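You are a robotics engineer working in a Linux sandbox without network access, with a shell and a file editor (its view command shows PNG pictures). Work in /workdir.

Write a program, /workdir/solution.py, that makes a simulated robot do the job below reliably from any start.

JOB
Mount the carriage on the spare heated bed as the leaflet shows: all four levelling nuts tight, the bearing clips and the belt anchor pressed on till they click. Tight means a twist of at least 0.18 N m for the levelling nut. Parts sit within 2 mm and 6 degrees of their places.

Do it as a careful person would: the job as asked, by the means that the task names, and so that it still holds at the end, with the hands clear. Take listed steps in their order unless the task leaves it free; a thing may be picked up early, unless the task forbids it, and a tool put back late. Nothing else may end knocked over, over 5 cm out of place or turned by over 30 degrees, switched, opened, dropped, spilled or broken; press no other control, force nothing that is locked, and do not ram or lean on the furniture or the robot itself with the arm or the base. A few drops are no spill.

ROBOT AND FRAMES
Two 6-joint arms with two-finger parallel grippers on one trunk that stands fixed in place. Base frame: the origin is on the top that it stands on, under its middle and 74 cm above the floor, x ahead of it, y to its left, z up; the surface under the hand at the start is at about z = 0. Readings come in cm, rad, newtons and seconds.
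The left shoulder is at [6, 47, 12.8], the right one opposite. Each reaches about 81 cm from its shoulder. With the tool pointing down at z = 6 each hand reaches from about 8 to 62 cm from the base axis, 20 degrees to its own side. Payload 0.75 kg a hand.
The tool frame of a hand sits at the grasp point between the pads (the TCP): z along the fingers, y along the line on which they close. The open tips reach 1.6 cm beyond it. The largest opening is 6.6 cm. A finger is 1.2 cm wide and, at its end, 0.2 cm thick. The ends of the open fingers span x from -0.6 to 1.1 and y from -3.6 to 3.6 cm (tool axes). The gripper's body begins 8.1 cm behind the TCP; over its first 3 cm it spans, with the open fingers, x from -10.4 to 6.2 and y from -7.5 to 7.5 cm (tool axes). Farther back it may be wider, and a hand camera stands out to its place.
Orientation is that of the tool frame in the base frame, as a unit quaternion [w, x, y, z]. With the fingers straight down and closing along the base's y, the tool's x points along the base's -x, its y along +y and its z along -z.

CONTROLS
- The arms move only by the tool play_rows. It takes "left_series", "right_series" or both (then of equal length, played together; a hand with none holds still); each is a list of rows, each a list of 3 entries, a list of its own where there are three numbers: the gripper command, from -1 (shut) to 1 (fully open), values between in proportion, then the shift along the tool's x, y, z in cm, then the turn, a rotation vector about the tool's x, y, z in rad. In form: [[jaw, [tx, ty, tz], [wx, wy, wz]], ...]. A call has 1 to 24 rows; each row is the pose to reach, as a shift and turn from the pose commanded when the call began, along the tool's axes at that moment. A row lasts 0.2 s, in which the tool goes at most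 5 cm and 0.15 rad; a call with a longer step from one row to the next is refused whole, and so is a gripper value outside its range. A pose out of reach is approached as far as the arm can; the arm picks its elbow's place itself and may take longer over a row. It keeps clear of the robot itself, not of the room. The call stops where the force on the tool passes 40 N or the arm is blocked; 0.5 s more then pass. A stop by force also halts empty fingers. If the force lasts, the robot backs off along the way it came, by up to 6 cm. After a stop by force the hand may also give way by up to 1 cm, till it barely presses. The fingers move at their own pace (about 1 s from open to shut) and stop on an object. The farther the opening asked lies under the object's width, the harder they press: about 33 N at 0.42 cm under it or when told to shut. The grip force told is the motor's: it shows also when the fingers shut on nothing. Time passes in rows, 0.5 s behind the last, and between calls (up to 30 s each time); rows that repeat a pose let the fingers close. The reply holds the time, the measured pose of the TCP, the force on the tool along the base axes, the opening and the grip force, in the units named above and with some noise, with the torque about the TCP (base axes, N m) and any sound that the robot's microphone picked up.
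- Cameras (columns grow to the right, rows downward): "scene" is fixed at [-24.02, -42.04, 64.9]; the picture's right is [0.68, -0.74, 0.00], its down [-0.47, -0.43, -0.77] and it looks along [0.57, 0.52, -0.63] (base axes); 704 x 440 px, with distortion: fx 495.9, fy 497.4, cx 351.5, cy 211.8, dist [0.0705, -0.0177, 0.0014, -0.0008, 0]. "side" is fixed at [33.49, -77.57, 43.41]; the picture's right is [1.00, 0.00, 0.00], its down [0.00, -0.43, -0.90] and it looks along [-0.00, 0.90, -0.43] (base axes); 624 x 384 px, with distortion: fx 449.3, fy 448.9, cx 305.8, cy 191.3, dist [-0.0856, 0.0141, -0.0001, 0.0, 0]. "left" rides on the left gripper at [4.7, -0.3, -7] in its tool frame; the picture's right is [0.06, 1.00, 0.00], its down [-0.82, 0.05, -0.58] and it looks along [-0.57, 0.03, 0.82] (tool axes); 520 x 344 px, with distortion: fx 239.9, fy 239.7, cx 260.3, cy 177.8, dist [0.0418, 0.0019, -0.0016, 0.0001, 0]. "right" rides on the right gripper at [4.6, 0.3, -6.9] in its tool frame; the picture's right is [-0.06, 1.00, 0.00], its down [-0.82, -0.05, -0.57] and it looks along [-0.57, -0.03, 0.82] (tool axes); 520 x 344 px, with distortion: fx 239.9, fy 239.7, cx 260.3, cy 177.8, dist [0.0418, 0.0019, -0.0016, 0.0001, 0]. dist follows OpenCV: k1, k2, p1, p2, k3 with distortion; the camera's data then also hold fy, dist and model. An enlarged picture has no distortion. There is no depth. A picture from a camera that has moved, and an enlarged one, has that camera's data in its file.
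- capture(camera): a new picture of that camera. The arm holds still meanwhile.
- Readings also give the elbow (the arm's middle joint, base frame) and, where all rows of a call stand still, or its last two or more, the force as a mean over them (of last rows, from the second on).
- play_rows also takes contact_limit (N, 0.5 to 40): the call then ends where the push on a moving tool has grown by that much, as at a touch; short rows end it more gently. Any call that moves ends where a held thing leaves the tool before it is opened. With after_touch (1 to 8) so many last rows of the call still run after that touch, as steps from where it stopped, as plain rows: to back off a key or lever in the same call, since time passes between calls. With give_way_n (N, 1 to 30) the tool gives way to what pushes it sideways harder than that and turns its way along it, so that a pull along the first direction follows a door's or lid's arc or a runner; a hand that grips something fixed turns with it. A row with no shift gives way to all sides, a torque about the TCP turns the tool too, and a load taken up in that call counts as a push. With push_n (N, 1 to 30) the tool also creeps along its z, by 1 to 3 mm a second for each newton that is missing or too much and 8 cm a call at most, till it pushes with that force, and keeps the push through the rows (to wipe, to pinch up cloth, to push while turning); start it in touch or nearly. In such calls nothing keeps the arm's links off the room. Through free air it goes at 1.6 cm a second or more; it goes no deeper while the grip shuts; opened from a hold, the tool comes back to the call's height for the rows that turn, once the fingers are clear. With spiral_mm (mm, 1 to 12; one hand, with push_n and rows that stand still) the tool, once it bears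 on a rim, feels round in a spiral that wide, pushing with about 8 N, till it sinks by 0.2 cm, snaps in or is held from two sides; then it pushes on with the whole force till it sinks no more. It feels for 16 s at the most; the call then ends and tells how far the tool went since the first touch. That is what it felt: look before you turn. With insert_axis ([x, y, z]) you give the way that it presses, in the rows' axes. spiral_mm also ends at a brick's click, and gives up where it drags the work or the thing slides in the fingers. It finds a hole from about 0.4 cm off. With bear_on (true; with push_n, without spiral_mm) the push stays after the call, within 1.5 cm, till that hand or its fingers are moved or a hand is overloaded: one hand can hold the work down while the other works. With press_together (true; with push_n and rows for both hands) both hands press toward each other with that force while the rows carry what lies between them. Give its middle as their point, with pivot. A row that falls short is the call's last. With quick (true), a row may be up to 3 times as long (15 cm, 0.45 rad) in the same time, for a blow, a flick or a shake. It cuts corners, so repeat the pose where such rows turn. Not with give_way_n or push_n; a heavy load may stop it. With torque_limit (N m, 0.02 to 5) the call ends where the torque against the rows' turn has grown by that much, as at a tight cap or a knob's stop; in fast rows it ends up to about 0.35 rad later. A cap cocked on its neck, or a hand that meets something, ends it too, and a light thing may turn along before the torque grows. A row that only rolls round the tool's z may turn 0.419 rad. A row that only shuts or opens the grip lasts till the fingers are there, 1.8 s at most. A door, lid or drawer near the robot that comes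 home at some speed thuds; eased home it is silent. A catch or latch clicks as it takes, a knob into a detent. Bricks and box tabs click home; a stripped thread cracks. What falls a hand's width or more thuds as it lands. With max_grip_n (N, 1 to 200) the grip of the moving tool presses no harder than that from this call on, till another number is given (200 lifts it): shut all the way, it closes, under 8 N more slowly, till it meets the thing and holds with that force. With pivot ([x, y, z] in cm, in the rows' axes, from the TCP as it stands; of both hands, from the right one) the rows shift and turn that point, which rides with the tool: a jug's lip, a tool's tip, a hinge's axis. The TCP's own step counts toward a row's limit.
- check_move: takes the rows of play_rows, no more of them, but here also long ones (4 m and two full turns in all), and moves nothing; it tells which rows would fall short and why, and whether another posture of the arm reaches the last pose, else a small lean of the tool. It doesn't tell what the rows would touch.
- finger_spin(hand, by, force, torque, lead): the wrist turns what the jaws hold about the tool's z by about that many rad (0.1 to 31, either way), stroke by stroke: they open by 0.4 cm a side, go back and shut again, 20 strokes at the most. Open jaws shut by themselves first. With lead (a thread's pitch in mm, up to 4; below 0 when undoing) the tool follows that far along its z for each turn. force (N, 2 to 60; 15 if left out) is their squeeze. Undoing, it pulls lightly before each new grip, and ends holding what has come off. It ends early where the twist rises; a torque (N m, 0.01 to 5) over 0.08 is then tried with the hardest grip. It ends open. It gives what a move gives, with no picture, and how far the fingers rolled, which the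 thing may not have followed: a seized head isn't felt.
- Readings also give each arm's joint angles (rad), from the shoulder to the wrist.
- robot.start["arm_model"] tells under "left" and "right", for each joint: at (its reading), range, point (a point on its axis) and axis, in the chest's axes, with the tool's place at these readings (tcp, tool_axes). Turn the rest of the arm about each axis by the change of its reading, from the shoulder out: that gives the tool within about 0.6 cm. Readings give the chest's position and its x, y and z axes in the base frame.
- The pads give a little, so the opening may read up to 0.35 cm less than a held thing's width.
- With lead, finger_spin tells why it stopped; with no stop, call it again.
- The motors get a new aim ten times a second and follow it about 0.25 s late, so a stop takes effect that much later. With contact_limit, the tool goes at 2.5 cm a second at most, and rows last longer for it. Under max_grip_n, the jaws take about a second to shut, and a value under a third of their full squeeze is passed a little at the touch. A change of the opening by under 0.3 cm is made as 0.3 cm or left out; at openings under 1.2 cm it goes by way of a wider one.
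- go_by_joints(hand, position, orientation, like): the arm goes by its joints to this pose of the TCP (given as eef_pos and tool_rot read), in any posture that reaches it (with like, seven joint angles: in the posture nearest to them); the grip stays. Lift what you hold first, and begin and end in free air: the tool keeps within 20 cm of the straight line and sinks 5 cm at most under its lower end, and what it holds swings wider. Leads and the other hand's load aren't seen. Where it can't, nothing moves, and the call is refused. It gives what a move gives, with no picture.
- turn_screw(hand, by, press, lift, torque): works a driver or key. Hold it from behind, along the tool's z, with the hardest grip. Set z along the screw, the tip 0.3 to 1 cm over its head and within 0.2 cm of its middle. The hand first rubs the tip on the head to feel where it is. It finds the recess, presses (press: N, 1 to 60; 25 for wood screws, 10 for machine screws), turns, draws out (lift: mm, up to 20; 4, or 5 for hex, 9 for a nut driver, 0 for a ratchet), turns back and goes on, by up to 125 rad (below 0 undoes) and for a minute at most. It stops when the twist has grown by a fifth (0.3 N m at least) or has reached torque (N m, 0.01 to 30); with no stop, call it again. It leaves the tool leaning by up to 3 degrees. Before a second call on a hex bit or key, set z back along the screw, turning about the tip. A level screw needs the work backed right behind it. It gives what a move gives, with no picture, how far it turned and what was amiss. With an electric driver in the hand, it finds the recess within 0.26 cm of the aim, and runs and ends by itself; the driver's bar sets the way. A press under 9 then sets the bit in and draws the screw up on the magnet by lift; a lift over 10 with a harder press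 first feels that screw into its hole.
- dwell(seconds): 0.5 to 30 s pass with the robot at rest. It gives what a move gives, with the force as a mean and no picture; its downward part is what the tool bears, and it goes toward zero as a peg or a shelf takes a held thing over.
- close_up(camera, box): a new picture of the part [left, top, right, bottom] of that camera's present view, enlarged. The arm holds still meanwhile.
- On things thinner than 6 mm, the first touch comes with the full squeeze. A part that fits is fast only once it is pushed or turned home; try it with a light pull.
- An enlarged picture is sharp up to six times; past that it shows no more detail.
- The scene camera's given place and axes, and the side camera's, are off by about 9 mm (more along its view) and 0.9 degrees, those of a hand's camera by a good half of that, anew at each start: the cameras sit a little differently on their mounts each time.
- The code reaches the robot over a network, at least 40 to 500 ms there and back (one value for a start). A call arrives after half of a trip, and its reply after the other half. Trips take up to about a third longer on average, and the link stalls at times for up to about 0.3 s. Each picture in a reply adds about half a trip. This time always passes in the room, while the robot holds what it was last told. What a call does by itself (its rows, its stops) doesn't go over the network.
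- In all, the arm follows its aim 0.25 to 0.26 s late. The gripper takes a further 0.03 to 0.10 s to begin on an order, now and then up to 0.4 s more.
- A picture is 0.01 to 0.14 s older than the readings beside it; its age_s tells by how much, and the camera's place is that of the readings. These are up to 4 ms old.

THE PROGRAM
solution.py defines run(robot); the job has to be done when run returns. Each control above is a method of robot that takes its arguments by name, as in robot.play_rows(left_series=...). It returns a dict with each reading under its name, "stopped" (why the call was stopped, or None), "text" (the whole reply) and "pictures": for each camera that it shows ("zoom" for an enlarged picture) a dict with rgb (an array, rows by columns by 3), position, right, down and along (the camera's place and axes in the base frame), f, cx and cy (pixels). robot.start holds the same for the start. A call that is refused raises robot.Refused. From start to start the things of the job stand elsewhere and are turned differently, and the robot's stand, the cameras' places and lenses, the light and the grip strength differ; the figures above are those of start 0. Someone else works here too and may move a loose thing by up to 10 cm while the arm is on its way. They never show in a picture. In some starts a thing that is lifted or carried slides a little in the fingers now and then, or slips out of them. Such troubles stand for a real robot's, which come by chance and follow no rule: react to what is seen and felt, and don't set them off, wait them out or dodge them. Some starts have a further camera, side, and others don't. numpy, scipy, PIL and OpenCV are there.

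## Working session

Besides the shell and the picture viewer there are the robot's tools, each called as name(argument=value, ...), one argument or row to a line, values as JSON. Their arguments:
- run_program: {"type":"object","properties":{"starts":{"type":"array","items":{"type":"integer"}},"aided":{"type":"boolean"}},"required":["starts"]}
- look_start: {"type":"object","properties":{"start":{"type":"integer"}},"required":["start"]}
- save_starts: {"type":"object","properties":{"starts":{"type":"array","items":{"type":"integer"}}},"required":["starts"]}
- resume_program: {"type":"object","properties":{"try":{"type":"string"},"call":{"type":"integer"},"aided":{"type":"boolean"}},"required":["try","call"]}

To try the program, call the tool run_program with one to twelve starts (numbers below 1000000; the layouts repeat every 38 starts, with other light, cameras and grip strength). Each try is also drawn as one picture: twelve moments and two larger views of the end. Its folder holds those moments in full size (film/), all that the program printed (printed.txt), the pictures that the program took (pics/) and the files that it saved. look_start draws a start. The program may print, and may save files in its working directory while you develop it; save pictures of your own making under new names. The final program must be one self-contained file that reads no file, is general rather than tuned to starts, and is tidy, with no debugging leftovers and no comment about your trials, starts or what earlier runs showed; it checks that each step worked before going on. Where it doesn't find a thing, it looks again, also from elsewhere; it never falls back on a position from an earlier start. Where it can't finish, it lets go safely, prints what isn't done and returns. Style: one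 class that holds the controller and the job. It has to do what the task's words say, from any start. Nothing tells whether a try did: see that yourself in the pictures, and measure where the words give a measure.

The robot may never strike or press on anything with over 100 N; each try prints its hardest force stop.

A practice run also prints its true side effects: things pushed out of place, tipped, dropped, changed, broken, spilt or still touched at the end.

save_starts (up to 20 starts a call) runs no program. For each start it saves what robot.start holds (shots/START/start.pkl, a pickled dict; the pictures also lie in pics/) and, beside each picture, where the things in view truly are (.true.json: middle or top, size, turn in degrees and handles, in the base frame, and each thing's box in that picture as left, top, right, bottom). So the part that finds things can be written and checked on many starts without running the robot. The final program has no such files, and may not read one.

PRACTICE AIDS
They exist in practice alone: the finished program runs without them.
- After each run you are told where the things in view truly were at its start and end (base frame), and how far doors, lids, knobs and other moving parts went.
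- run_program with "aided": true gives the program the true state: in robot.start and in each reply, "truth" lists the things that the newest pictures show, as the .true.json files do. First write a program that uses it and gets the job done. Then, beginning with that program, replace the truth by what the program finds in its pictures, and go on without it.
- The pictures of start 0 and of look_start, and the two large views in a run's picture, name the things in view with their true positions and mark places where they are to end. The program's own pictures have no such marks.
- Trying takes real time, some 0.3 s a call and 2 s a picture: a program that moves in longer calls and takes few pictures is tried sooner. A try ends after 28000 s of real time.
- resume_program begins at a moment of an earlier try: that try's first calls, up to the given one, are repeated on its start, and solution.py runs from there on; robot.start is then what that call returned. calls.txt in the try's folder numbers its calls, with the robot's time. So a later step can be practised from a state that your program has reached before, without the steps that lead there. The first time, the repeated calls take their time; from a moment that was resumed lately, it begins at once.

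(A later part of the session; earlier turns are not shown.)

View /workdir/v/b.png

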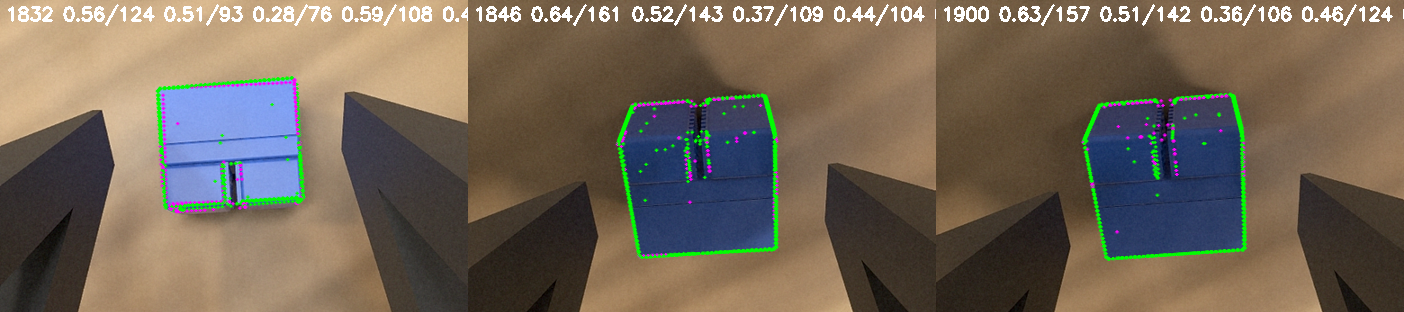

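View /workdir/v/a.png

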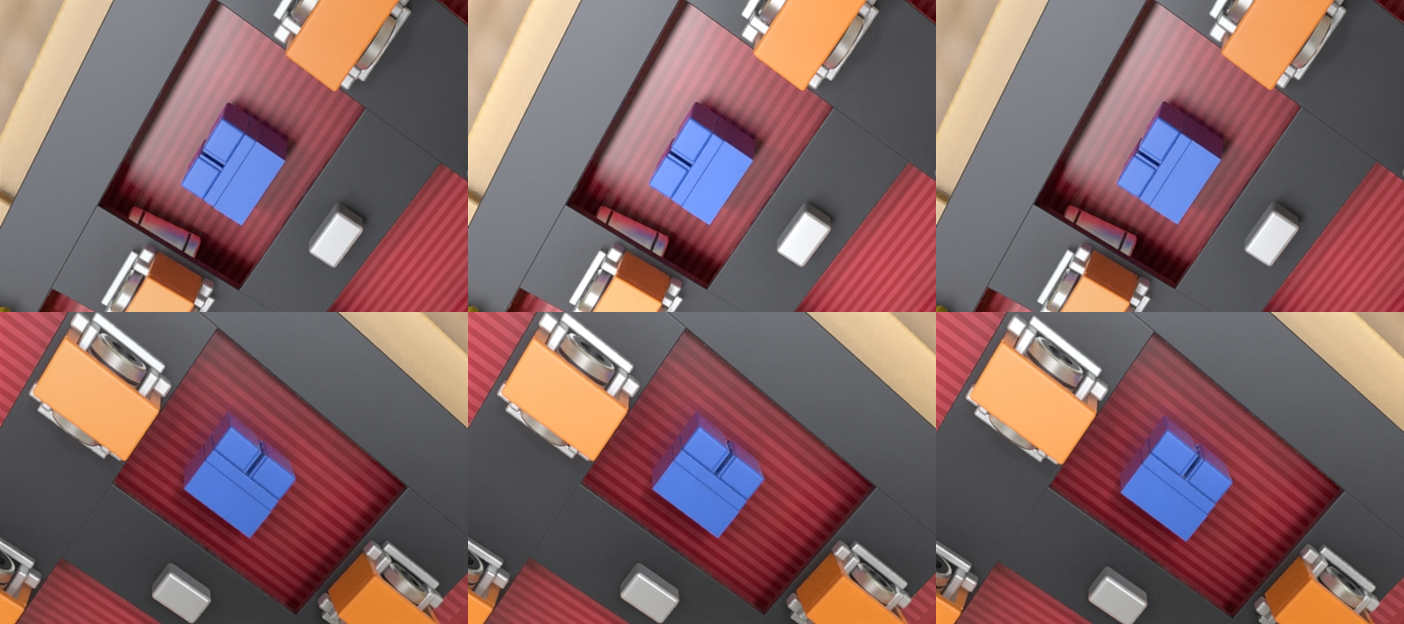

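```bash
cd /workdir && wc -l src/*.py && cat src/f_handle.py
```

```text
   174 src/a_geometry.py
   187 src/b_shapes.py
   425 src/c_vision.py
   469 src/d_control.py
   154 src/e_find.py
   339 src/f_handle.py
   298 src/g_place.py
  2046 total

    # ---- choosing grips

    def blocks(self, besides=None):
        """The blocks of all that stands on the table."""
        things = [(self.bed @ part.pose, part.rest.blocks) for part in self.mounted] + [(self.bed, BED_BLOCKS)]
        things += [(part.pose, part.rest.blocks) for part in self.parts if part is not besides]
        return [(place @ frame, *sizes) for place, blocks in things for frame, *sizes in blocks]

    @staticmethod
    def grips(name, rest, direct):
        """Ways to hold a part, each with the tool's pose in the part's frame.

        A direct grip is for fitting the part, or for righting it if it has tipped over. Any other just moves it.
        """
        kind, skews, grips = KINDS[name], SKEWS[:1], []
        spins, leans, heights = range(0, 360, 15) if rest.round else kind.spins, kind.leans, [kind.height]
        if not direct:
            spins = spins if rest.round else (rest.side, (rest.side + 180) % 360) if rest.righted else (0, 90, 180, 270)
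            skews = SKEWS[:1] if name == "nut" else SKEWS[:3] if rest.round else SKEWS
            leans, heights = LEANS, [max(0.3, rest.size[2] - 1.15), rest.size[2] - 0.55]
        elif rest.righted:
            skews, spins, leans = SKEWS[::3], (rest.side,), (RIGHTING_LEAN,)
            heights = [np.clip(rest.size[2] / 2 - 0.5, 0.15, 0.95)]
        for height, (turned, tipped), lean, spin in product(heights, skews, leans, spins):
            tips = shift(z=height + 0.5 * abs(np.sin(lean * DEG)) + abs(tipped) / 60) @ turn(Z, spin * DEG)
            skew = tips @ turn(Z, turned * DEG) @ turn(X, tipped * DEG) @ inv(tips)
            cost = (abs(lean) / 10 + (spin not in kind.spins) * (not rest.round) + abs(turned) / 4 + abs(tipped) / 4
                    + 4 * (height > heights[0]))
            grips.append(Record(tool=skew @ tips @ turn(Y, lean * DEG) @ DOWN @ shift(-kind.pad, 0, -TIP[2]), skew=skew,
                                width=rest.size[0 if spin % 180 == 90 else 1], style=(lean, 0 if rest.round else spin),
                                height=height, deeper=0.15 if direct else height - 0.1, cost=cost))
        return grips

    def seat_grips(self, hand, kind, seat):
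        """The fitting grips with which a hand can bring a part to a seat."""
        grips, costs = self.grips(kind, CARRIAGE if kind == "carriage" else RESTS[kind][0], True), {}
        for grip in grips:
            if grip.style not in costs:
                place = self.best_turn(hand, kind, inv(grip.tool), self.bed @ seat)
                steady = place is not None and self.solve(hand, place @ grip.tool)[2] > STEADY_ELBOW
                costs[grip.style] = self.effort(hand, place @ grip.tool) if steady else np.inf
            grip.cost += costs[grip.style]
        return [grip for grip in grips if np.isfinite(grip.cost)]

    def reaches(self, hand, tool, opening, blocks=()):
        """Whether a hand can come down to a pose with room to spare."""
        above = shift(z=4) @ tool
        return (self.solve(hand, tool) is not None and self.solve(hand, above) is not None
                and self.clearance(tool, opening, blocks) > 0.2 and self.clearance(above, opening) > 0.2)

    def effort(self, hand, tool):
        """Prefers a wrist near the middle of its range and an arm that isn't stretched."""
        joints = self.solve(hand, tool)
        if joints is None:
            return np.inf
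        return 0.2 * abs(joints[5]) + 0.5 * abs(joints[3]) + 5 * max(0, STEADY_ELBOW + 0.15 - joints[2])

    def failures_at(self, part):
        return [failure for failure in self.failures if length(failure.place - part.pose[:2, 3]) < 2.5]

    def best_grip(self, hand, part, grips, blocks=None):
        """Of some grips, the one that is easiest where the part lies, or None."""
        blocks = self.blocks(part) if blocks is None else blocks
        near = [block for block in blocks if length(block[0][:2, 3] - part.pose[:2, 3]) < 14 + max(block[1])]
        best, failed = None, [(failure.hand, failure.style) for failure in self.failures_at(part)]
        for grip in grips:
            tool, opening = part.pose @ grip.tool, grip.width + JAW_GAP
            if (best is None or grip.cost < best.cost) and self.reaches(hand, tool, opening, near):
                cost = grip.cost + self.effort(hand, tool) + 2 * max(0, 0.7 - self.clearance(tool, opening, near))
                cost += 2 * len(failed) + 3 * failed.count((hand, grip.style))
                if best is None or cost < best.cost:
                    best = Record(**{**vars(grip), "cost": cost})
        return best

    def best_turn(self, hand, kind, offset, place):
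        """Of the equal ways to set a held part at a place, an easy one in which the camera faces the work, or None."""
        def cost(way):
            tool = way @ inv(offset)
            return self.effort(hand, tool) + 0.07 * tool[:2, 0] @ (self.bed[:2, 3] - place[:2, 3])

        ways = [place @ turn(Z, angle) for angle in KINDS[kind].turns]
        ways = [way for way in ways if self.reaches(hand, way @ shift(z=max(0, KINDS[kind].entry - 2)) @ inv(offset), 4)
                and np.isfinite(cost(way))]
        return min(ways, key=cost, default=None)

    # ---- picking up

    def set_jaws(self, hand, opening):
        arm = self.arms[hand]
        arm.opening = opening
        self.send(hand, [arm.command] * 2)

    def refit(self, view, part):
        """Fits a loose part closely in a picture. Tells whether it is there."""
        if part.kind == "carriage":
            fit = track_shape(view, part.rest.body, part.pose, (1, 1, 0.4, 0.08, 0.08, 0.1), (14, 10, 6, 4, 3, 2))
            found = fit.score > KINDS[part.kind].score and fit.count > 70
            part.pose = fit.pose if found else part.pose
            return found
        if part.kind == "bearing":
            starts = [find_bearing(view, part.pose, rest) for rest in RESTS["bearing"]]
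            starts = [start for start in starts if start.share > 0.15]
        else:
            starts = [guess for border in patches(view, part.kind)
                      for guess in guesses(view, border, part.kind, part.pose[2, 3])
                      if length(guess.pose[:2, 3] - part.pose[:2, 3]) < 2] + [Record(rest=part.rest, pose=part.pose)]
        spread = (0.5, 0.5, 0.07, 0.004, 0.004, 0.3)
        fits = [(track_part(view, start.rest, start.rest.body, start.pose, spread, (10, 6, 3, 2)), start.rest)
                for start in starts]
        fit, rest = max(fits, key=lambda found: found[0].count * found[0].score, default=(None, None))
        if fit is None or fit.score < KINDS[part.kind].score + 0.05 * bool(rest.righted) or fit.count < 20:
            return False
        rest, angle = (part.rest if part.rest.round else rest, 0) if rest.round else (rest, heading(fit.pose))
        if rest is part.rest and not rest.round and np.cos(angle - heading(part.pose)) < 0:
            angle += np.pi
        part.rest, part.pose = rest, shift(*fit.pose[:3, 3]) @ turn(Z, angle)
        return True

    def pick(self, hand, part, grips):
        """Takes a loose part with one of some grips, looking at it twice on the way. Tells whether it is held."""
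        def find_again():
            if self.refit(self.look(hand, part.pose[:3, 3], 1 if rest is CARRIAGE else 2.5), part):
                self.say('found', part.kind, part.pose[:3, 3], part.rest.size) if part.rest.righted or rest.righted else 0
                return part.rest is rest
            self.look_for(hand, part)
            return False

        arm, rest, grip = self.arms[hand], part.rest, self.best_grip(hand, part, grips)
        arm.opening = min(FULL_OPENING, grip.width + JAW_GAP)
        self.travel(hand, shift(z=4) @ part.pose @ grip.tool)
        grip = find_again() and self.best_grip(hand, part, grips)
        if not grip:
            return False
        tool = part.pose @ grip.tool
        arm.opening = min(FULL_OPENING, grip.width + JAW_GAP)
        if length(untwist(inv(self.tool(hand)) @ tool)[3:]) > 0.5:
            self.swing(hand, self.raised(hand, shift(z=4) @ tool, 0))
        self.line(hand, shift(z=rest.size[2] - grip.height + 0.7) @ tool)
        return (find_again() and self.reaches(hand, part.pose @ grip.tool, arm.opening)
                and self.grasp(hand, part, grip, self.blocks(part)))

    def grasp(self, hand, part, grip, blocks=()):
        """Comes down on a part among some blocks, shuts the jaws and lifts. Tells whether the hand holds it."""
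        arm, tips = self.arms[hand], part.pose @ grip.tool @ shift(*TIP)
        if not self.hover(hand, part.pose @ grip.tool, 0.8):
            return False
        self.trim(hand, shift(*TIP), tips, 0.12, 0.03)
        self.level_tips(hand, tips[2, 3] - grip.deeper, tips[2, 3] + 0.22)
        astray = apply(self.tool(hand), TIP) - tips[:3, 3]
        if (length(astray[:2]) > 0.55 or not -grip.deeper - 0.15 < astray[2] < 0.37
                or self.clearance(self.tool(hand), arm.opening, blocks) < 0):
            self.say('ASTRAY', astray, self.clearance(self.tool(hand), arm.opening, blocks))
            self.lift(hand, 4, blocks)
            return False
        offset = inv(self.tool(hand)) @ part.pose @ grip.skew
        if part.kind != "spacer":
            # A hard part is touched lightly first, so that it doesn't jump.
            self.set_jaws(hand, grip.width - 0.15)
        self.set_jaws(hand, 0)
        if not -0.45 < self.width(hand) - grip.width < 0.04 + length(untwist(grip.skew)[3:]):
            self.say('missed', self.width(hand), grip.width)
            self.let_go(hand, blocks)
            return False
        self.forget(part)
        offset = shift(y=-offset[1, 3]) @ offset
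        squash = inv(offset) @ np.diag([1, SPACER_SQUASH if part.kind == "spacer" else 1, 1, 1]) @ offset
        arm.held = Record(kind=part.kind, rest=part.rest, body=shape(moved(squash, part.rest.solids)), offset=offset,
                          width=self.width(hand), grip=grip, origin=part.pose)
        self.say('picked', part.kind, part.pose[:3, 3], offset[:3, 3], self.width(hand), hand, grip.style, untwist(grip.skew)[3:] * 57, astray)
        self.lift(hand, 3, blocks)
        return True

    def lift(self, hand, height, blocks=()):
        """Lifts the hand, drawing it away from a block that it is close to."""
        tool, width = self.tool(hand), self.width(hand)
        x, y = max(product((0, -1, 1), repeat=2),
                   key=lambda way: min(self.clearance(shift(*way, 1) @ tool, width, blocks), 1.2) - 0.1 * length(way))
        self.line(hand, shift(x, y, height) @ tool, speed=2 * height)

    def let_go(self, hand, blocks=()):
        self.arms[hand].held = None
        self.set_jaws(hand, self.width(hand) + 1)
        self.lift(hand, 4, blocks)

    def free_spots(self):
        """Places on the bare table with room round them, those between the two arms first."""
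        bare = cv2.erode(self.bare.astype(np.uint8), np.ones((5, 5)))
        spots = np.array([(x, y, 0) for x in range(12, 50, 2) for y in range(-24, 40, 2) if bare[x + 90, y + 90]])
        for frame, half, radius, _ in self.blocks():
            spots = spots[beside(apply(inv(frame), spots), half) > radius + 4]
        return spots[np.argsort(length(spots - (18, 0, 0)))]

    def best_spot(self, hand, offset, takers):
        """Where a hand can put down a part, if possible so that one of the takers' grips gets it from there."""
        options, blocks = [], self.blocks()
        for spot, angle in product(self.free_spots()[:100], np.arange(0, 360, 30) * DEG):
            part = Record(pose=shift(*spot) @ turn(Z, angle))
            if self.reaches(hand, part.pose @ inv(offset), 4.5, blocks):
                grips = [self.best_grip(taker, part, grips) for taker, grips in takers.items()]
                cost = min((grip.cost for grip in grips if grip), default=50)
                options.append((cost + self.effort(hand, part.pose @ inv(offset)), part.pose))
            if sum(cost < 50 or not takers for cost, _ in options) > 15:
                break
        return min(options, key=lambda option: option[0], default=(0, self.arms[hand].held.origin))[1]

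    def carry_level(self, hand, start, goal):
        """Takes the carriage to or from the bed, turning it only over the bed, where its corners have room."""
        offset, (x, y) = self.arms[hand].held.offset, self.bed[:2, 3]
        if self.tool("right")[1, 3] > -42:
            self.park("right")
        ends = []
        for end in (start, goal):
            stops = [end[:2, 3], (x, end[1, 3]), (x, y)] if abs(end[1, 3] - y) > 5 else [(x, y)]
            ends.append([shift(*stop, self.bed[2, 3] + 7.5) @ turn(Z, heading(end)) @ inv(offset) for stop in stops])
        for tool in ends[0]:
            self.line(hand, tool)
        self.swing(hand, self.raised(hand, ends[1][-1], 0))
        for tool in ends[1][-2::-1]:
            self.line(hand, tool)
        self.line(hand, goal @ inv(offset), speed=6)

    def put_down(self, hand, takers):
        """Sets the held part down: the carriage on its stand, any other where one of the takers' grips can get it."""
        held = self.arms[hand].held
        for _ in range(4):
            if held.rest is CARRIAGE:
                place = held.origin
                self.carry_level(hand, self.tool(hand) @ held.offset, shift(z=2) @ place)
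            else:
                place = self.best_spot(hand, held.offset, takers)
                self.travel(hand, shift(z=3) @ place @ inv(held.offset))
            if (self.hover(hand, place @ inv(held.offset), 0.7)
                    and self.feel_down(hand, held.offset, place[2, 3] - 0.2) < 0.95):
                break
            self.say('NO ROOM', place[:3, 3])
            self.bare[tuple(np.searchsorted(GRID, place[:2, 3]))] = False
        self.relax(hand)
        landed = self.tool(hand) @ held.offset
        self.parts.append(Record(kind=held.kind, rest=held.rest, range=0,
                                 pose=shift(*landed[:2, 3], place[2, 3]) @ turn(Z, heading(landed))))
        self.let_go(hand)

    def fetch(self, kind, seat):
        """Gets a part into a hand that can bring it to a seat, by way of the table if need be. Gives that hand."""
        def direct(hand, rest):
            return self.grips(kind, rest, True) if rest.righted else fitting[hand]

        def moving(_, rest):
            return [] if rest is CARRIAGE else self.grips(kind, rest, False)

        def easiest(parts):
            for grips_of, failures in ((direct, 0), (moving, 2), (direct, 3)):
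                options = [(self.best_grip(hand, part, grips_of(hand, part.rest)), hand, part, grips_of)
                           for hand, part in product(SIDE, parts) if len(self.failures_at(part)) <= failures]
                options = [option for option in options if option[0]]
                if options:
                    return min(options, key=lambda option: option[0].cost + (option[1] == "left"))
            return None

        fitting, drags = {hand: self.seat_grips(hand, kind, seat) for hand in SIDE}, 4
        for _ in range(20):
            # A part that lies on the work is in the way, so it is taken first.
            fallen = [part for part in self.loose(kind) if part.pose[2, 3] > 0.6 and part.rest is not CARRIAGE]
            option = easiest(fallen)
            if fallen and drags and option is None:
                self.failures, drags = [], drags - 1
                self.forget(fallen[0])
                self.drag(fallen[0].pose[:3, 3] + (0, 0, fallen[0].rest.size[2] / 2))
                self.look_for("right" if drags % 2 else "left", fallen[0])
                continue
            option = option or easiest(self.loose(kind))
            if option is None:
                self.say('SEARCH', kind)
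                self.failures = []
                if kind == "carriage":
                    self.find_carriage()
                else:
                    self.take_stock([view for hand in SIDE for view in self.survey(hand)])
                    if not self.loose(kind):
                        self.find_fallen("right" if self.surveys % 2 else "left", kind)
                continue
            grip, hand, part, grips_of = option
            attempt = Record(place=part.pose[:2, 3], hand=hand, style=grip.style)
            if not self.pick(hand, part, grips_of(hand, part.rest)):
                self.failures.append(attempt)
                continue
            self.failures, held = [], self.arms[hand].held
            if grips_of is direct:
                if not held.rest.righted:
                    return hand
                held.offset, held.rest = held.offset @ held.rest.frame @ inv(held.rest.righted.frame), held.rest.righted
            self.put_down(hand, {taker: direct(taker, held.rest) for taker in SIDE})
        raise RuntimeError(f"no {kind} could be picked up")

    # ---- guiding a part home

    def see_held(self, hand, view):
        """Measures how the held part sits in the fingers, where it may have slid down, and hides it in the picture."""
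        def merit(fit):
            change = untwist(inv(prior) @ fit.pose)
            return fit.score - 0.1 * length(change[:3]) - 1.7 * length(change[3:5])

        held = self.arms[hand].held
        prior = view.tool @ held.offset
        starts = [(0, 0.03, (14, 8, 4, 2))] + [(slid, 0.01, (6, 3, 2)) for slid in (0, 0.25, 0.5, 0.8)]
        fit = max((track_part(view, held.rest, held.body, shift(z=-slid) @ prior,
                              (0.15, 0.15, 0.1, tip, tip, 0.05), reaches) for slid, tip, reaches in starts), key=merit)
        if fit.score > KINDS[held.kind].score:
            held.offset = inv(view.tool) @ fit.pose
        self.say('held %.2f' % fit.score)
        view.free = view.free & ~silhouette(view, view.tool @ held.offset, held.rest.hulls, 4)

    def work_shape(self, kind):
        """What guides a kind of part to its seat, before all else that is mounted so far, in the bed's frame."""
        guides, backdrop = list(SOLIDS["bed"]), list(SOLIDS["nest"])
        if kind in ("bearing", "clip", "anchor"):
            guides, backdrop = [], guides + backdrop
        for part in self.mounted:
            solids = [solid for solid in moved(part.pose, part.rest.solids) if solid[2] not in ("hole", "wood")]
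            guiding = part.kind == "spacer" if kind == "carriage" else part.kind == "carriage"
            (guides if guiding else backdrop).extend(solids)
        return shape(guides, backdrop)

    def gauge(self, hand, work, zooms=(1, 2.5)):
        """Sees the held part and the work in the same pictures. Gives the work's pose as seen, or None."""
        held = self.arms[hand].held
        prior, spread, best = self.bed, np.array((0.3, 0.3, 0.2, 0.01, 0.01, 0.01)), 0
        if held.kind == "spacer":
            spread = np.array((0.2, 0.2, 0.02, 0.002, 0.002, 0.006))
        for zoom in (1,) if held.rest is CARRIAGE else zooms:
            view = self.look(hand, (self.tool(hand) @ held.offset)[:3, 3], zoom)
            self.see_held(hand, view)
            fit = track_shape(view, self.work_shape(held.kind), prior, spread, (10, 6, 3, 2), work)
            self.say('gauge %.2f/%d' % (fit.score, fit.count), untwist(inv(self.bed) @ fit.pose) * [1, 1, 1, 57, 57, 57], held.offset[:3, 3], held.offset[2, :2] * 57)
            best = max(best, fit.score)
            if fit.score > 0.5:
                work, prior, spread = fit.pose, fit.pose, spread / 10
        return work if best > 0.3 else None
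```

```bash
cd /workdir && cat src/e_find.py
```

```text
    # ---- finding the parts

    def known_work(self, view, kinds=KINDS):
        """The pixels in which a picture shows the carriage or what is mounted, as far as it is of some kinds."""
        placed = [(self.bed @ part.pose, part) for part in self.mounted]
        placed += [(part.pose, part) for part in self.parts if part.rest is CARRIAGE]
        hulls = [apply(frame, hull) for frame, part in placed if part.kind in kinds for hull in part.rest.hulls]
        return silhouette(view, np.eye(4), [hull for hull in hulls if apply(inv(view.pose), hull)[:, 2].min() > 1], 3)

    def notice(self, view):
        """Brings the list of loose parts up to date with a picture."""
        work = self.known_work(view)
        for kind in RESTS:
            for border in patches(view, kind):
                loose = work[border[:, 1], border[:, 0]].mean() < 0.5 and stands_alone(view, border)
                found = guesses(view, border, kind, 0) if loose else []
                if found and found[0].share > 0.5 and self.on_table(found[0].pose[:3, 3]):
                    part = next(guess for guess in found if guess.rest is RESTS[kind][0])
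                    part.range = length(part.pose[:3, 3] - view.pose[:3, 3])
                    same = [old for old in self.loose(kind) if length(old.pose[:2, 3] - part.pose[:2, 3]) < 1.5]
                    if not same and part.range < 48:
                        self.parts.append(part)
                    elif same and part.range < same[0].range:
                        vars(same[0]).update(vars(part))

    def loose(self, kind):
        return [part for part in self.parts if part.kind == kind]

    def forget(self, part):
        self.parts = [other for other in self.parts if other is not part]

    def off_nest(self, place):
        return beside(apply(inv(self.bed), place), (12.5, 10))

    def on_table(self, place):
        return (self.off_nest(place) > 0 and length(place[:2] - self.bed[:2, 3]) < 58
                and place[0] < np.interp(place[1], GRID, self.far_edge) + 1)

    def survey(self, hand):
        """Looks over a hand's half of the table, each time from other places."""
        if hand == "right":
            y = self.bed[1, 3] - 27
            stops = [(x, y, 0) for x in (4, 15, 26, 37, 48)]
        else:
            y = self.bed[1, 3] + 12
            stops = [(x, y, 0) for x in (50, 39, 28)] + [(25, y, 2.4), (14, y - 8, 2.4)]
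        ahead, aside, turned = [(0, 0, 0), (5, 8, 0.4), (8, -8, -0.4), (-3, 0, 1.6)][self.surveys % 4]
        views = [self.look_at(hand, (x + ahead, y + aside), 23, spin + turned) for x, y, spin in stops]
        return [view for view in views if view]

    def take_stock(self, views):
        """Maps the table and lists the loose parts anew."""
        self.parts = self.loose("carriage")
        for view in views:
            view.unknown = view.free & ~self.known_work(view)
        if not self.surveys:
            self.far_edge, self.bare = far_edge(views, self.bed[0, 3] + 13), bare_table(views)
        self.surveys += 1
        for view in views:
            self.notice(view)

    def find_carriage(self, *near):
        """Looks near some places, then over the left of the table and the bed, until the carriage is seen."""
        self.parts = [part for part in self.parts if part.kind != "carriage"]
        places = [*near, (27, 42), (20, 44), (36, 42), (26, 32), (40, 30), (48, 44), self.bed[:2, 3]]
        for spin, place in product((0, 1.2), places):
            view = self.look_at("left", place, 26, spin)
            for height in (1.6, 3.8, 0.5) if view else ():
                part = Record(kind="carriage", rest=CARRIAGE, pose=rough_carriage(view, height))
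                if self.refit(view, part):
                    self.parts.append(part)
                    return
        raise RuntimeError("the carriage was not found")

    def look_for(self, hand, part):
        """Looks round the place of a part that is no longer there, from several sides if need be."""
        self.forget(part)
        if part.kind == "carriage":
            self.find_carriage(part.pose[:2, 3])
            return
        if part.pose[2, 3] > 0.6 and self.off_nest(part.pose[:3, 3]) < 3 and self.find_fallen(hand, part.kind):
            return
        known = len(self.loose(part.kind))
        for spin in heading(self.tool(hand) @ DOWN) + np.array([0, 1.6, -1.6, 3.1]):
            view = self.look_at(hand, part.pose[:2, 3], 21, spin, 5)
            if view:
                self.notice(view)
            if len(self.loose(part.kind)) > known:
                return

    def strays(self, view, kind):
        """The likeliest guesses at a part that a picture shows loose on the bed, the plate or a cradle."""
        floors = (0, PLATE_HEIGHT, PLATE_HEIGHT + 0.85)
        if kind == "bearing":
            found = [find_bearing(view, self.bed @ shift(2.2 * x, 2.2 * y, floor), rest)
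                     for x, y, floor, rest in product(range(-5, 6), range(-4, 5), floors[:2], RESTS[kind])]
        else:
            found = [guess for border, floor in product(patches(view, kind), floors)
                     for guess in guesses(view, border, kind, BED_HEIGHT + floor)[:1]]
        found = [guess for guess in found
                 if self.off_nest(guess.pose[:3, 3]) < 0 and shows(view, project(view, guess.pose, (0, 0, 1)))]
        # Many a dark gap looks like the end of a standing bearing.
        return sorted(found, key=lambda guess: 0.3 * guess.rest.round - guess.share)[:6]

    def find_fallen(self, hand, kind, drags=3):
        """Looks at the work from several sides. Tells whether two close pictures agree on a part that lies on it.

        One that shows only by its colour lies askew or half hidden, so it is dragged clear and looked for again.
        """
        def look(place, zoom):
            view = self.look(hand, place[:3, 3], zoom)
            view.free &= ~self.known_work(view, [kind])
            return view

        seen, views = [], []
        for spin in heading(self.tool(hand) @ DOWN) + np.array([0, 1.6, -1.6, 3.1, 0.8, -0.8]):
            if self.look_at(hand, self.bed[:2, 3], 21, spin, 5):
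                for part in seen:
                    again = Record(kind=kind, rest=part.rest, pose=part.pose, range=0)
                    if self.refit(look(part.pose, 4), again) and length(again.pose[:3, 3] - part.pose[:3, 3]) < 0.45:
                        self.say('FALLEN', kind, apply(inv(self.bed), again.pose[:3, 3]), again.rest.size)
                        self.parts.append(again)
                        return True
                views.append(look(self.bed, 1.8))
                seen += [part for part in self.strays(views[-1], kind) if self.refit(look(part.pose, 4), part)]
        for spot in coloured_spots(views, kind) if drags and kind != "bearing" else ():
            if self.off_nest(spot) < 0.5 and spot[2] > BED_HEIGHT + 0.2:
                self.drag(spot)
                return self.find_fallen(hand, kind, drags - 1)
        return False

    def drag(self, middle):
        """Drags a part that can't be gripped on the work toward the nearest bay, under the tips of the fingers."""
        def cost(hand, tool):
            room = min(self.clearance(shift(*share * way) @ tool, DRAG_OPENING, blocks) for share in (0, 0.5, 1))
            return self.effort(hand, tool) + self.effort(hand, shift(*way) @ tool) - 4 * min(room, 0.5)

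        way, blocks = min(apply(self.bed, BAYS) - middle, key=length) * (1, 1, 0), self.blocks()
        way = unit(way) * np.clip(length(way) + 0.5, 1.2, 4.5)
        tools = shift(*middle + (0, 0, 0.6)) @ turn(Z, ANY_TURN) @ DOWN @ shift(*-TIP)
        hand, tool = min(product(SIDE, tools), key=lambda option: cost(*option))
        arm = self.arms[hand]
        arm.opening = DRAG_OPENING
        self.travel(hand, shift(z=4) @ tool)
        if self.hover(hand, tool, 2):
            self.trim(hand, shift(*TIP), tool @ shift(*TIP), 0.15, 0.1)
            touched = self.feel_down(hand, shift(*TIP), middle[2] - 0.4) > 0.05
            goal = self.solve(hand, shift(*way) @ self.tool(hand))
            self.say('DRAG', hand, apply(inv(self.bed), middle), way, touched, apply(inv(self.bed) @ self.tool(hand), TIP))
            if touched and goal is not None:
                self.send(hand, list(arm.command + np.outer(self.eased(10), goal - self.joints(hand))))
                self.say('DRAGGED', apply(inv(self.bed) @ self.tool(hand), TIP), self.state[hand + '_wrist_force'])
        self.lift(hand, 4)
```

```bash
cd /workdir && cat src/b_shapes.py && sed -n 1,110p src/d_control.py
```

```text
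# --------------------------------------------------------------------------------- shapes

COLOURS = {"wood": (190, 135, 85), "nest": (225, 175, 105), "bed": (190, 40, 55), "black": (50, 48, 48),
           "steel": (170, 165, 160), "hole": (35, 20, 15), "spacer": (125, 48, 35), "nut": (235, 200, 50),
           "clip": (230, 105, 25), "anchor": (55, 85, 190), "bearing": (175, 170, 160)}
MATERIALS = list(COLOURS)
# The table's (log red/green, log blue/green) in a camera with no cast, and each material's stretch counted from that.
WOOD = np.array([0.29, -0.41])
CHROMA = {"wood": [(-0.03, 0.06), (0.03, -0.09)], "bed": [(0.3, 0.44), (1.3, 0.57)],
          "spacer": [(0.36, 0.12), (0.62, -0.12)], "nut": [(-0.2, -0.48), (-0.05, -1.58)],
          "clip": [(0.16, -0.13), (0.5, -0.98)], "anchor": [(-0.35, 0.82), (-0.9, 1.27)],
          "bearing": [(-0.16, 0.22), (-0.3, 0.44)]}
HUES = list(CHROMA)


def box(xs, ys, zs, material):
    """A solid is a convex prism: its base polygon, the way to its other end, and its material."""
    (x0, x1), (y0, y1) = sorted(xs), sorted(ys)
    base = [(x0, y0, zs[0]), (x1, y0, zs[0]), (x1, y1, zs[0]), (x0, y1, zs[0])]
    return np.array(base, float), np.array([0, 0, zs[1] - zs[0]], float), material


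def cylinder(x, y, radius, zs, material, sides=24):
    angles = (np.arange(sides) + 0.5) * 2 * np.pi / sides
    radius *= 1 + (np.pi / sides) ** 2 / 3
    base = np.c_[x + radius * np.cos(angles), y + radius * np.sin(angles), np.full(sides, zs[0])]
    return base, np.array([0, 0, zs[1] - zs[0]], float), material


def moved(frame, solids):
    return [(apply(frame, base), frame[:3, :3] @ way, material) for base, way, material in solids]


def nest_solids():
    """The nest in which the bed lies loose, from the middle of the bed's top; x runs along the long side."""
    solids = [box((-12.47, 12.47), (-9.97, 9.97), (-1.05, -0.3), "nest")]
    for a, b in CORNERS:
        solids += [cylinder(11.8 * a, 9.3 * b, 0.4, (-0.3, -0.25), "steel", 16),
                   box((6.03 * a, 9.47 * a), (8.57 * b, 9.77 * b), (-0.3, 0.25), "nest"),
                   box((11.07 * a, 12.27 * a), (4.03 * b, 6.97 * b), (-0.3, 0.25), "nest")]
    return solids


def carriage_solids():
    """The carriage, from the middle of its plate's top. Of its steel parts only the tops show: their sides mirror."""
    plate = (-0.4, 0)
    solids = [box((-4, 4), (-1.4, 1.4), plate, "black"), box((-0.79, 0.79), (-0.49, 0.49), (0.8, 0.88), "steel")]
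    for a in (-1, 1):
        solids += [box((-11.1, 11.1), (6.4 * a, 8.6 * a), plate, "black"),
                   box((3.5 * a, 6.9 * a), (-7, 7), plate, "black")]
    for (x, y), a in product(CRADLES, (-1, 1)):
        solids += [box((x + 0.81 * a, x + 1.09 * a), (y - 1.19, y + 1.19), (0.74, 0.78), "steel"),
                   box((x - 1.08, x + 1.08), (y + 1.26 * a, y + 1.49 * a), (0.3, 0.34), "steel")]
        solids += [box((x + 1.15 * a, x + 1.47 * a), (y + 0.88 * b, y + 1.2 * b), (0.48, 0.52), "steel")
                   for b in (-1, 1)]
    return solids


def bearing_solids():
    solids = [cylinder(0, 0, 0.75, (-1.17, 1.17), "bearing"), cylinder(0, 0, 0.6, (-1.18, 1.18), "hole", 16)]
    solids += [cylinder(0, 0, 0.755, (z - 0.06, z + 0.06), "hole") for z in (-RING, RING)]
    return moved(shift(z=0.75) @ turn(X, np.pi / 2), solids)


BED_HEIGHT, STUD_HEIGHT, RING, TOOTH_ANGLE = 1.1, 3.6, 0.8, 2 * np.pi / 14
STUDS = [(10 * a, 7.5 * b) for a, b in CORNERS]
CRADLES = [(5.2 * a, 3.4 * b) for a, b in CORNERS]
# The middles of the open bays that the carriage leaves on the bed.
BAYS = [(-9.6, 0, 0), (9.6, 0, 0), (0, -3.9, 0), (0, 3.9, 0)]
# The small parts are drawn from the middle of their underside, as they sit in the assembly.
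SOLIDS = {
    "nest": nest_solids(),
    "bed": [box((-10.97, 10.97), (-8.47, 8.47), (-0.3, 0), "bed")]
    + [cylinder(x, y, 0.2, (0, STUD_HEIGHT - 0.2), "steel", 12) for x, y in STUDS],
    "carriage": carriage_solids(),
    "spacer": [cylinder(0, 0, 0.8, (0.05, 1.75), "spacer"), cylinder(0, 0, 0.225, (0, 1.77), "hole", 16)],
    "nut": [cylinder(0, 0, 1.68, (0.01, 0.99), "nut"), cylinder(0, 0, 0.39, (0.005, 0.995), "wood", 16),
            cylinder(0, 0, 0.235, (0, 1), "hole", 16)],
    "bearing": bearing_solids(),
    "clip": [box((-1.44, 1.44), (-0.8, 0.8), (1.6, 1.88), "clip")]
    + [box((1.15 * a, 1.44 * a), (-0.8, 0.8), (0, 1.6), "clip") for a in (-1, 1)],
    "anchor": [box((-1.24, 1.24), (-0.94, 0.94), (0.005, 1.48), "anchor"),
               box((-0.927, 0.927), (-0.625, 0.625), (0, 0.5), "hole")]
    + [box((0.165 * a, 1.24 * a), (-0.94, 0.94), (1.48, 2.18), "anchor") for a in (-1, 1)],
}


def shape(solids, backdrop=()):
    """Faces and edges of some solids. Those of the backdrop only hide them or lie behind them."""
    every = list(solids) + list(backdrop)
    faces = max(len(base) for base, _, _ in every) + 2
    normals, offsets = np.zeros((len(every), faces, 3)), np.ones((len(every), faces))
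    starts, ends, owners, middles = [], [], [], []
    for k, (base, way, _) in enumerate(every):
        n, following, middle = len(base), np.roll(base, -1, 0), base.mean(0) + way / 2
        outward = unit(np.r_[np.cross(following - base, way), [-way, way]])
        anchors = np.r_[base, [base[0], base[0] + way]]
        outward *= np.sign(((anchors - middle) * outward).sum(1))[:, None]
        normals[k, :n + 2], offsets[k, :n + 2] = outward, (outward * anchors).sum(1)
        middles.append(middle)
        if k < len(solids):
            i = np.arange(n)
            starts += [base, base + way, base]
            ends += [following, following + way, base + way]
            owners += [np.c_[np.full(n, k), i, other] for other in (np.full(n, n), np.full(n, n + 1), (i - 1) % n)]
    return Record(normals=normals, offsets=offsets, starts=np.concatenate(starts), ends=np.concatenate(ends),
                  owners=np.concatenate(owners), middles=np.array(middles),
                  materials=np.array([MATERIALS.index(solid[2]) for solid in every] + [0]))


def cast(body, eye, points):
    """The solid (-1 for none) that the ray to each point meets first, and the shade of that face."""
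    rays = (points - eye).astype(np.float32)
    slope = (rays @ body.normals.reshape(-1, 3).T.astype(np.float32)).reshape(len(rays), *body.offsets.shape)
    slope[slope == 0] = 1e-9
    depth = (body.offsets - body.normals @ eye).astype(np.float32) / slope
    entries = np.where(slope < 0, depth, 0)
    near, far = entries.max(2), np.where(slope > 0, depth, 1e9).min(2)
    faces = body.normals[np.arange(len(body.normals)), entries.argmax(2)]
    # Seen at a slant, the sides of the black plate mirror the bed below, as if they weren't there.
    slanted = ((faces * unit(rays)[:, None]).sum(2) > -0.6) & (faces[..., 2] < 0.5)
    mirrors = slanted & (body.materials[:-1] == MATERIALS.index("black")) & (MATERIALS.index("bed") in body.materials)
    near = np.where((near > 0) & (near < far) & ~mirrors, near, np.inf)
    solid, ray = near.argmin(1), np.arange(len(rays))
    hit, upward = np.isfinite(near[ray, solid]), faces[ray, solid, 2]
    return np.where(hit, solid, -1), np.where(hit, 0.55 + 0.45 * np.clip(upward, 0, 1), 1)


def subset(record, chosen):
    return Record(**{name: values[chosen] for name, values in vars(record).items()})


def corners_of(solids):
    return np.concatenate([np.r_[base, base + way] for base, way, _ in solids])


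def block(solids, rounded=False):
    """What a hand has to keep off round some solids: a frame with its half sides, corner radius and height."""
    low, high = corners_of(solids).min(0), corners_of(solids).max(0)
    half = (high - low)[:2] / 2
    return shift(*(low + high)[:2] / 2), half * (not rounded), half[0] * rounded, high[2]


def toothed_nut():
    tooth = np.array([(1.49, -0.22, 0.01), (1.7, -0.085, 0.01), (1.7, 0.085, 0.01), (1.49, 0.22, 0.01)])
    teeth = [(apply(turn(Z, k * TOOTH_ANGLE), tooth), np.array([0, 0, 0.98]), "nut") for k in range(14)]
    return [cylinder(0, 0, 1.53, (0.011, 0.989), "nut", 28)] + SOLIDS["nut"][1:] + teeth


def resting(kind, rotation, righted=None):
    """A way for a part to lie: its pose over the point of the floor under its middle.

    A part that has tipped over has a rest to which a quarter turn rights it, and a side that then comes on top.
    """
    corners = apply(rotation, corners_of(SOLIDS[kind]))
    low, high = corners.min(0), corners.max(0)
    frame = shift(*-(low + high)[:2] / 2, -low[2]) @ rotation
    solids = moved(frame, SOLIDS[kind])
    size = high - low
    is_round = abs(size[0] - size[1]) < 0.02
    top = righted and (rotation @ inv(righted.frame))[:3, 2]
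    return Record(frame=frame, size=size, round=is_round, body=shape(solids), solids=solids, righted=righted,
                  toothed=shape(moved(frame, toothed_nut())) if kind == "nut" else None,
                  side=righted and round(np.arctan2(top[1], top[0]) / DEG) % 360,
                  blocks=[block(solids, is_round)],
                  hulls=[corners_of([solid]) for solid in solids if solid[2] != "hole"])


def rests(kind):
    """All ways for a part to lie, the upright one first."""
    upright = resting(kind, np.eye(4))
    on_side = resting(kind, turn(X, np.pi / 2), upright)
    ways = [upright, on_side, resting(kind, turn(Y, np.pi / 2), upright), resting(kind, turn(X, np.pi), on_side)]
    return ways[:2] if upright.round or kind == "bearing" else ways


RESTS = {kind: rests(kind) for kind in ("spacer", "nut", "bearing", "clip", "anchor")}
# Upside down, a nut looks the same, but it slides past the thread of its stud.
UPTURNED_NUT = resting("nut", turn(X, np.pi), RESTS["nut"][1])
# The carriage is held by its post, so that is the size which a grip has to reckon with.
CARRIAGE = Record(size=np.array([1.6, 1, 0.9]), round=False, righted=None, toothed=None, body=shape(SOLIDS["carriage"]),
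                  solids=SOLIDS["carriage"], blocks=[block([solid]) for solid in SOLIDS["carriage"]],
                  hulls=[corners_of([solid]) for solid in SOLIDS["carriage"]])
BED_BLOCKS = ([block([solid]) for solid in SOLIDS["nest"] + SOLIDS["bed"][:1]]
              + [(shift(x, y), (0, 0), 0.9, STUD_HEIGHT) for x, y in STUDS])


# ------------------------------------------------------------------- controller and the job

# How far an arm may be from its drawing: joint zeros, camera seat, and the height and lean of its foot.
ARM_SPREAD = np.r_[0.02, 0.01, 0.01, 0.05, 0.05, 0.08, [1.0] * 3, [0.008] * 3, 0.1, 0.1, 0.1, 0.003, 0.003]
TRAVEL_HEIGHT = 10
JAW_GAP, DRAG_OPENING = 1.3, 0.5
LEANS = (0, 10, -10, 20, -20, 30, -30, 38, -38, 45, -45)
# A part that has tipped over is taken at this lean, and set down leaning the other way.
RIGHTING_LEAN = 38
# In a tight place the jaws may be turned and tipped by so many degrees from a part's faces; it then follows them.
SKEWS = list(product((0, 15, -15), (0, 12, -12)))
ANY_TURN, HALF_TURN = np.arange(0, 360, 15) * DEG, (0, np.pi)
# For each part: the grip that fits it (its spins and leans, the fingertips' height on the part, and where along
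# the pads it sits), the turns that leave it the same, the share of its outline that a good fit explains, the
# heights over its seat at which it begins to go in and at which it is surely in, its play there in x and y, and
# whether it snaps on or else how far off its seat a picture may show it.
KINDS = {
    "spacer": Record(spins=(), leans=LEANS[:5], height=0.6, pad=0.3, turns=ANY_TURN, score=0.5,
                     entry=3.6, inside=3.1, play=(0.1, 0.1), snaps=False, leeway=(0.4, 0.4, 0.4)),
    "carriage": Record(spins=(0, 180), leans=(0,), height=0.12, pad=0.35, turns=HALF_TURN, score=0.6,
                       entry=1.8, inside=1.47, play=(0.1, 0.1), snaps=False, leeway=(0.4, 0.4, 0.3)),
    "nut": Record(spins=(), leans=LEANS[:5], height=0.3, pad=0.3, turns=ANY_TURN, score=0.5,
                  entry=1.4, inside=1.07, play=(0.1, 0.1), snaps=False),
    "bearing": Record(spins=(0, 180), leans=LEANS[:3], height=0.65, pad=0.38, turns=HALF_TURN, score=0.55,
                      entry=0.4, inside=0.18, play=(0.3, 0.06), snaps=False, leeway=(0.25, 0.16, 0.2)),
    "clip": Record(spins=(90, 270), leans=(0,), height=0.8, pad=0.3, turns=HALF_TURN, score=0.6,
                   entry=0.6, inside=0.3, play=(0.2, 0.05), snaps=True),
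    "anchor": Record(spins=(0, 90, 180, 270), leans=(0,), height=0.9, pad=0.3, turns=HALF_TURN, score=0.6,
                     entry=0.9, inside=0.3, play=(0.07, 0.07), snaps=True),
}
PLATE_HEIGHT = 2.2
# The steps of the leaflet: each kind of part with its seats in the bed's frame.
STEPS = {"spacer": [shift(x, y) for x, y in STUDS], "carriage": [shift(z=PLATE_HEIGHT)],
         "nut": [shift(x, y, PLATE_HEIGHT) for x, y in STUDS],
         "bearing": [shift(x, y, PLATE_HEIGHT) for x, y in CRADLES],
         "clip": [shift(x, y, PLATE_HEIGHT) for x, y in CRADLES], "anchor": [shift(z=PLATE_HEIGHT)]}
JOINT_STIFFNESS, WRIST_STIFFNESS, WRIST_FRICTION = 295, 13.3, 0.055
# With the elbow bent less than this, the arm wanders up and down by itself.
STEADY_ELBOW = 0.8
# Its rounded edges make a held clip look so much farther from the camera's side of the hand than it is.
CLIP_BIAS = 0.06
# The share of its width that a rubber spacer keeps between the fingers.
SPACER_SQUASH = 0.875
NUT_OPENING, ROLL, TWIST, THREAD_LENGTH = 5.0, 2.7, 0.31, 0.44


class Assembler:
    """Drives the two arms and does the job."""

    def __init__(self, robot):
        self.robot = robot
        self.state = robot.start
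        self.pictures = robot.start["pictures"]
        self.arms = {hand: Record(errors=np.zeros(len(ARM_SPREAD)), command=None, opening=FULL_OPENING,
                                  held=None, fingers=None, sightings=[], wood=WOOD, swatches=[]) for hand in SIDE}
        self.bed = None
        self.far_edge = np.full(len(GRID), 50.0)
        self.parts = []
        self.mounted = []
        self.bare = None
        self.snapped = False
        self.surveys = 0
        self.failures = []

    # ---- readings and calibrated kinematics

    def call(self, control, **arguments):
        reply = getattr(self.robot, control)(**arguments)
        if "left_joint angles" in reply:
            self.state = reply
        for sound in re.findall("snap|click|pop", str(reply.get("heard"))):
            self.snapped = sound != "pop"
        return reply

    def joints(self, hand):
        """The joint readings, refined with the finer reading of the tool's place."""
        joints = np.array(self.state[hand + "_joint angles"])[[0, 1, 3, 4, 5, 6]]
        places = forward(hand, joints + 1e-5 * np.eye(7, 6))[:, :3, 3]
        return joints + 1e-5 * (self.state[hand + "_eef_pos"] - places[6]) @ np.linalg.pinv(places[:6] - places[6])

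    def width(self, hand):
        return self.state[hand + "_gripper_width"]

    @staticmethod
    def foot(hand, errors):
        return shift(6, 47 * SIDE[hand]) @ twist(np.r_[errors[12:], 0]) @ shift(-6, -47 * SIDE[hand])

    def tool(self, hand, joints=None, errors=None):
        """The true pose of the tool at some joint readings."""
        joints = self.joints(hand) if joints is None else joints
        errors = self.arms[hand].errors if errors is None else errors
        return self.foot(hand, errors) @ forward(hand, joints + errors[:6])

    def mount(self, hand, errors=None):
        errors = self.arms[hand].errors if errors is None else errors
        return CAMERA_MOUNT[hand] @ twist(errors[6:12])

    def solve(self, hand, tool, roll=None):
        """The joint readings at which the tool truly has a pose, or None if it is out of reach.

        Coming from a given roll, the wrist stays at the end of its range rather than jump to the other end.
        """
        errors = self.arms[hand].errors
        joints = inverse(hand, inv(self.foot(hand, errors)) @ tool)
        if joints is None:
            return None
        joints = joints - errors[:6]
        if roll is not None:
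```

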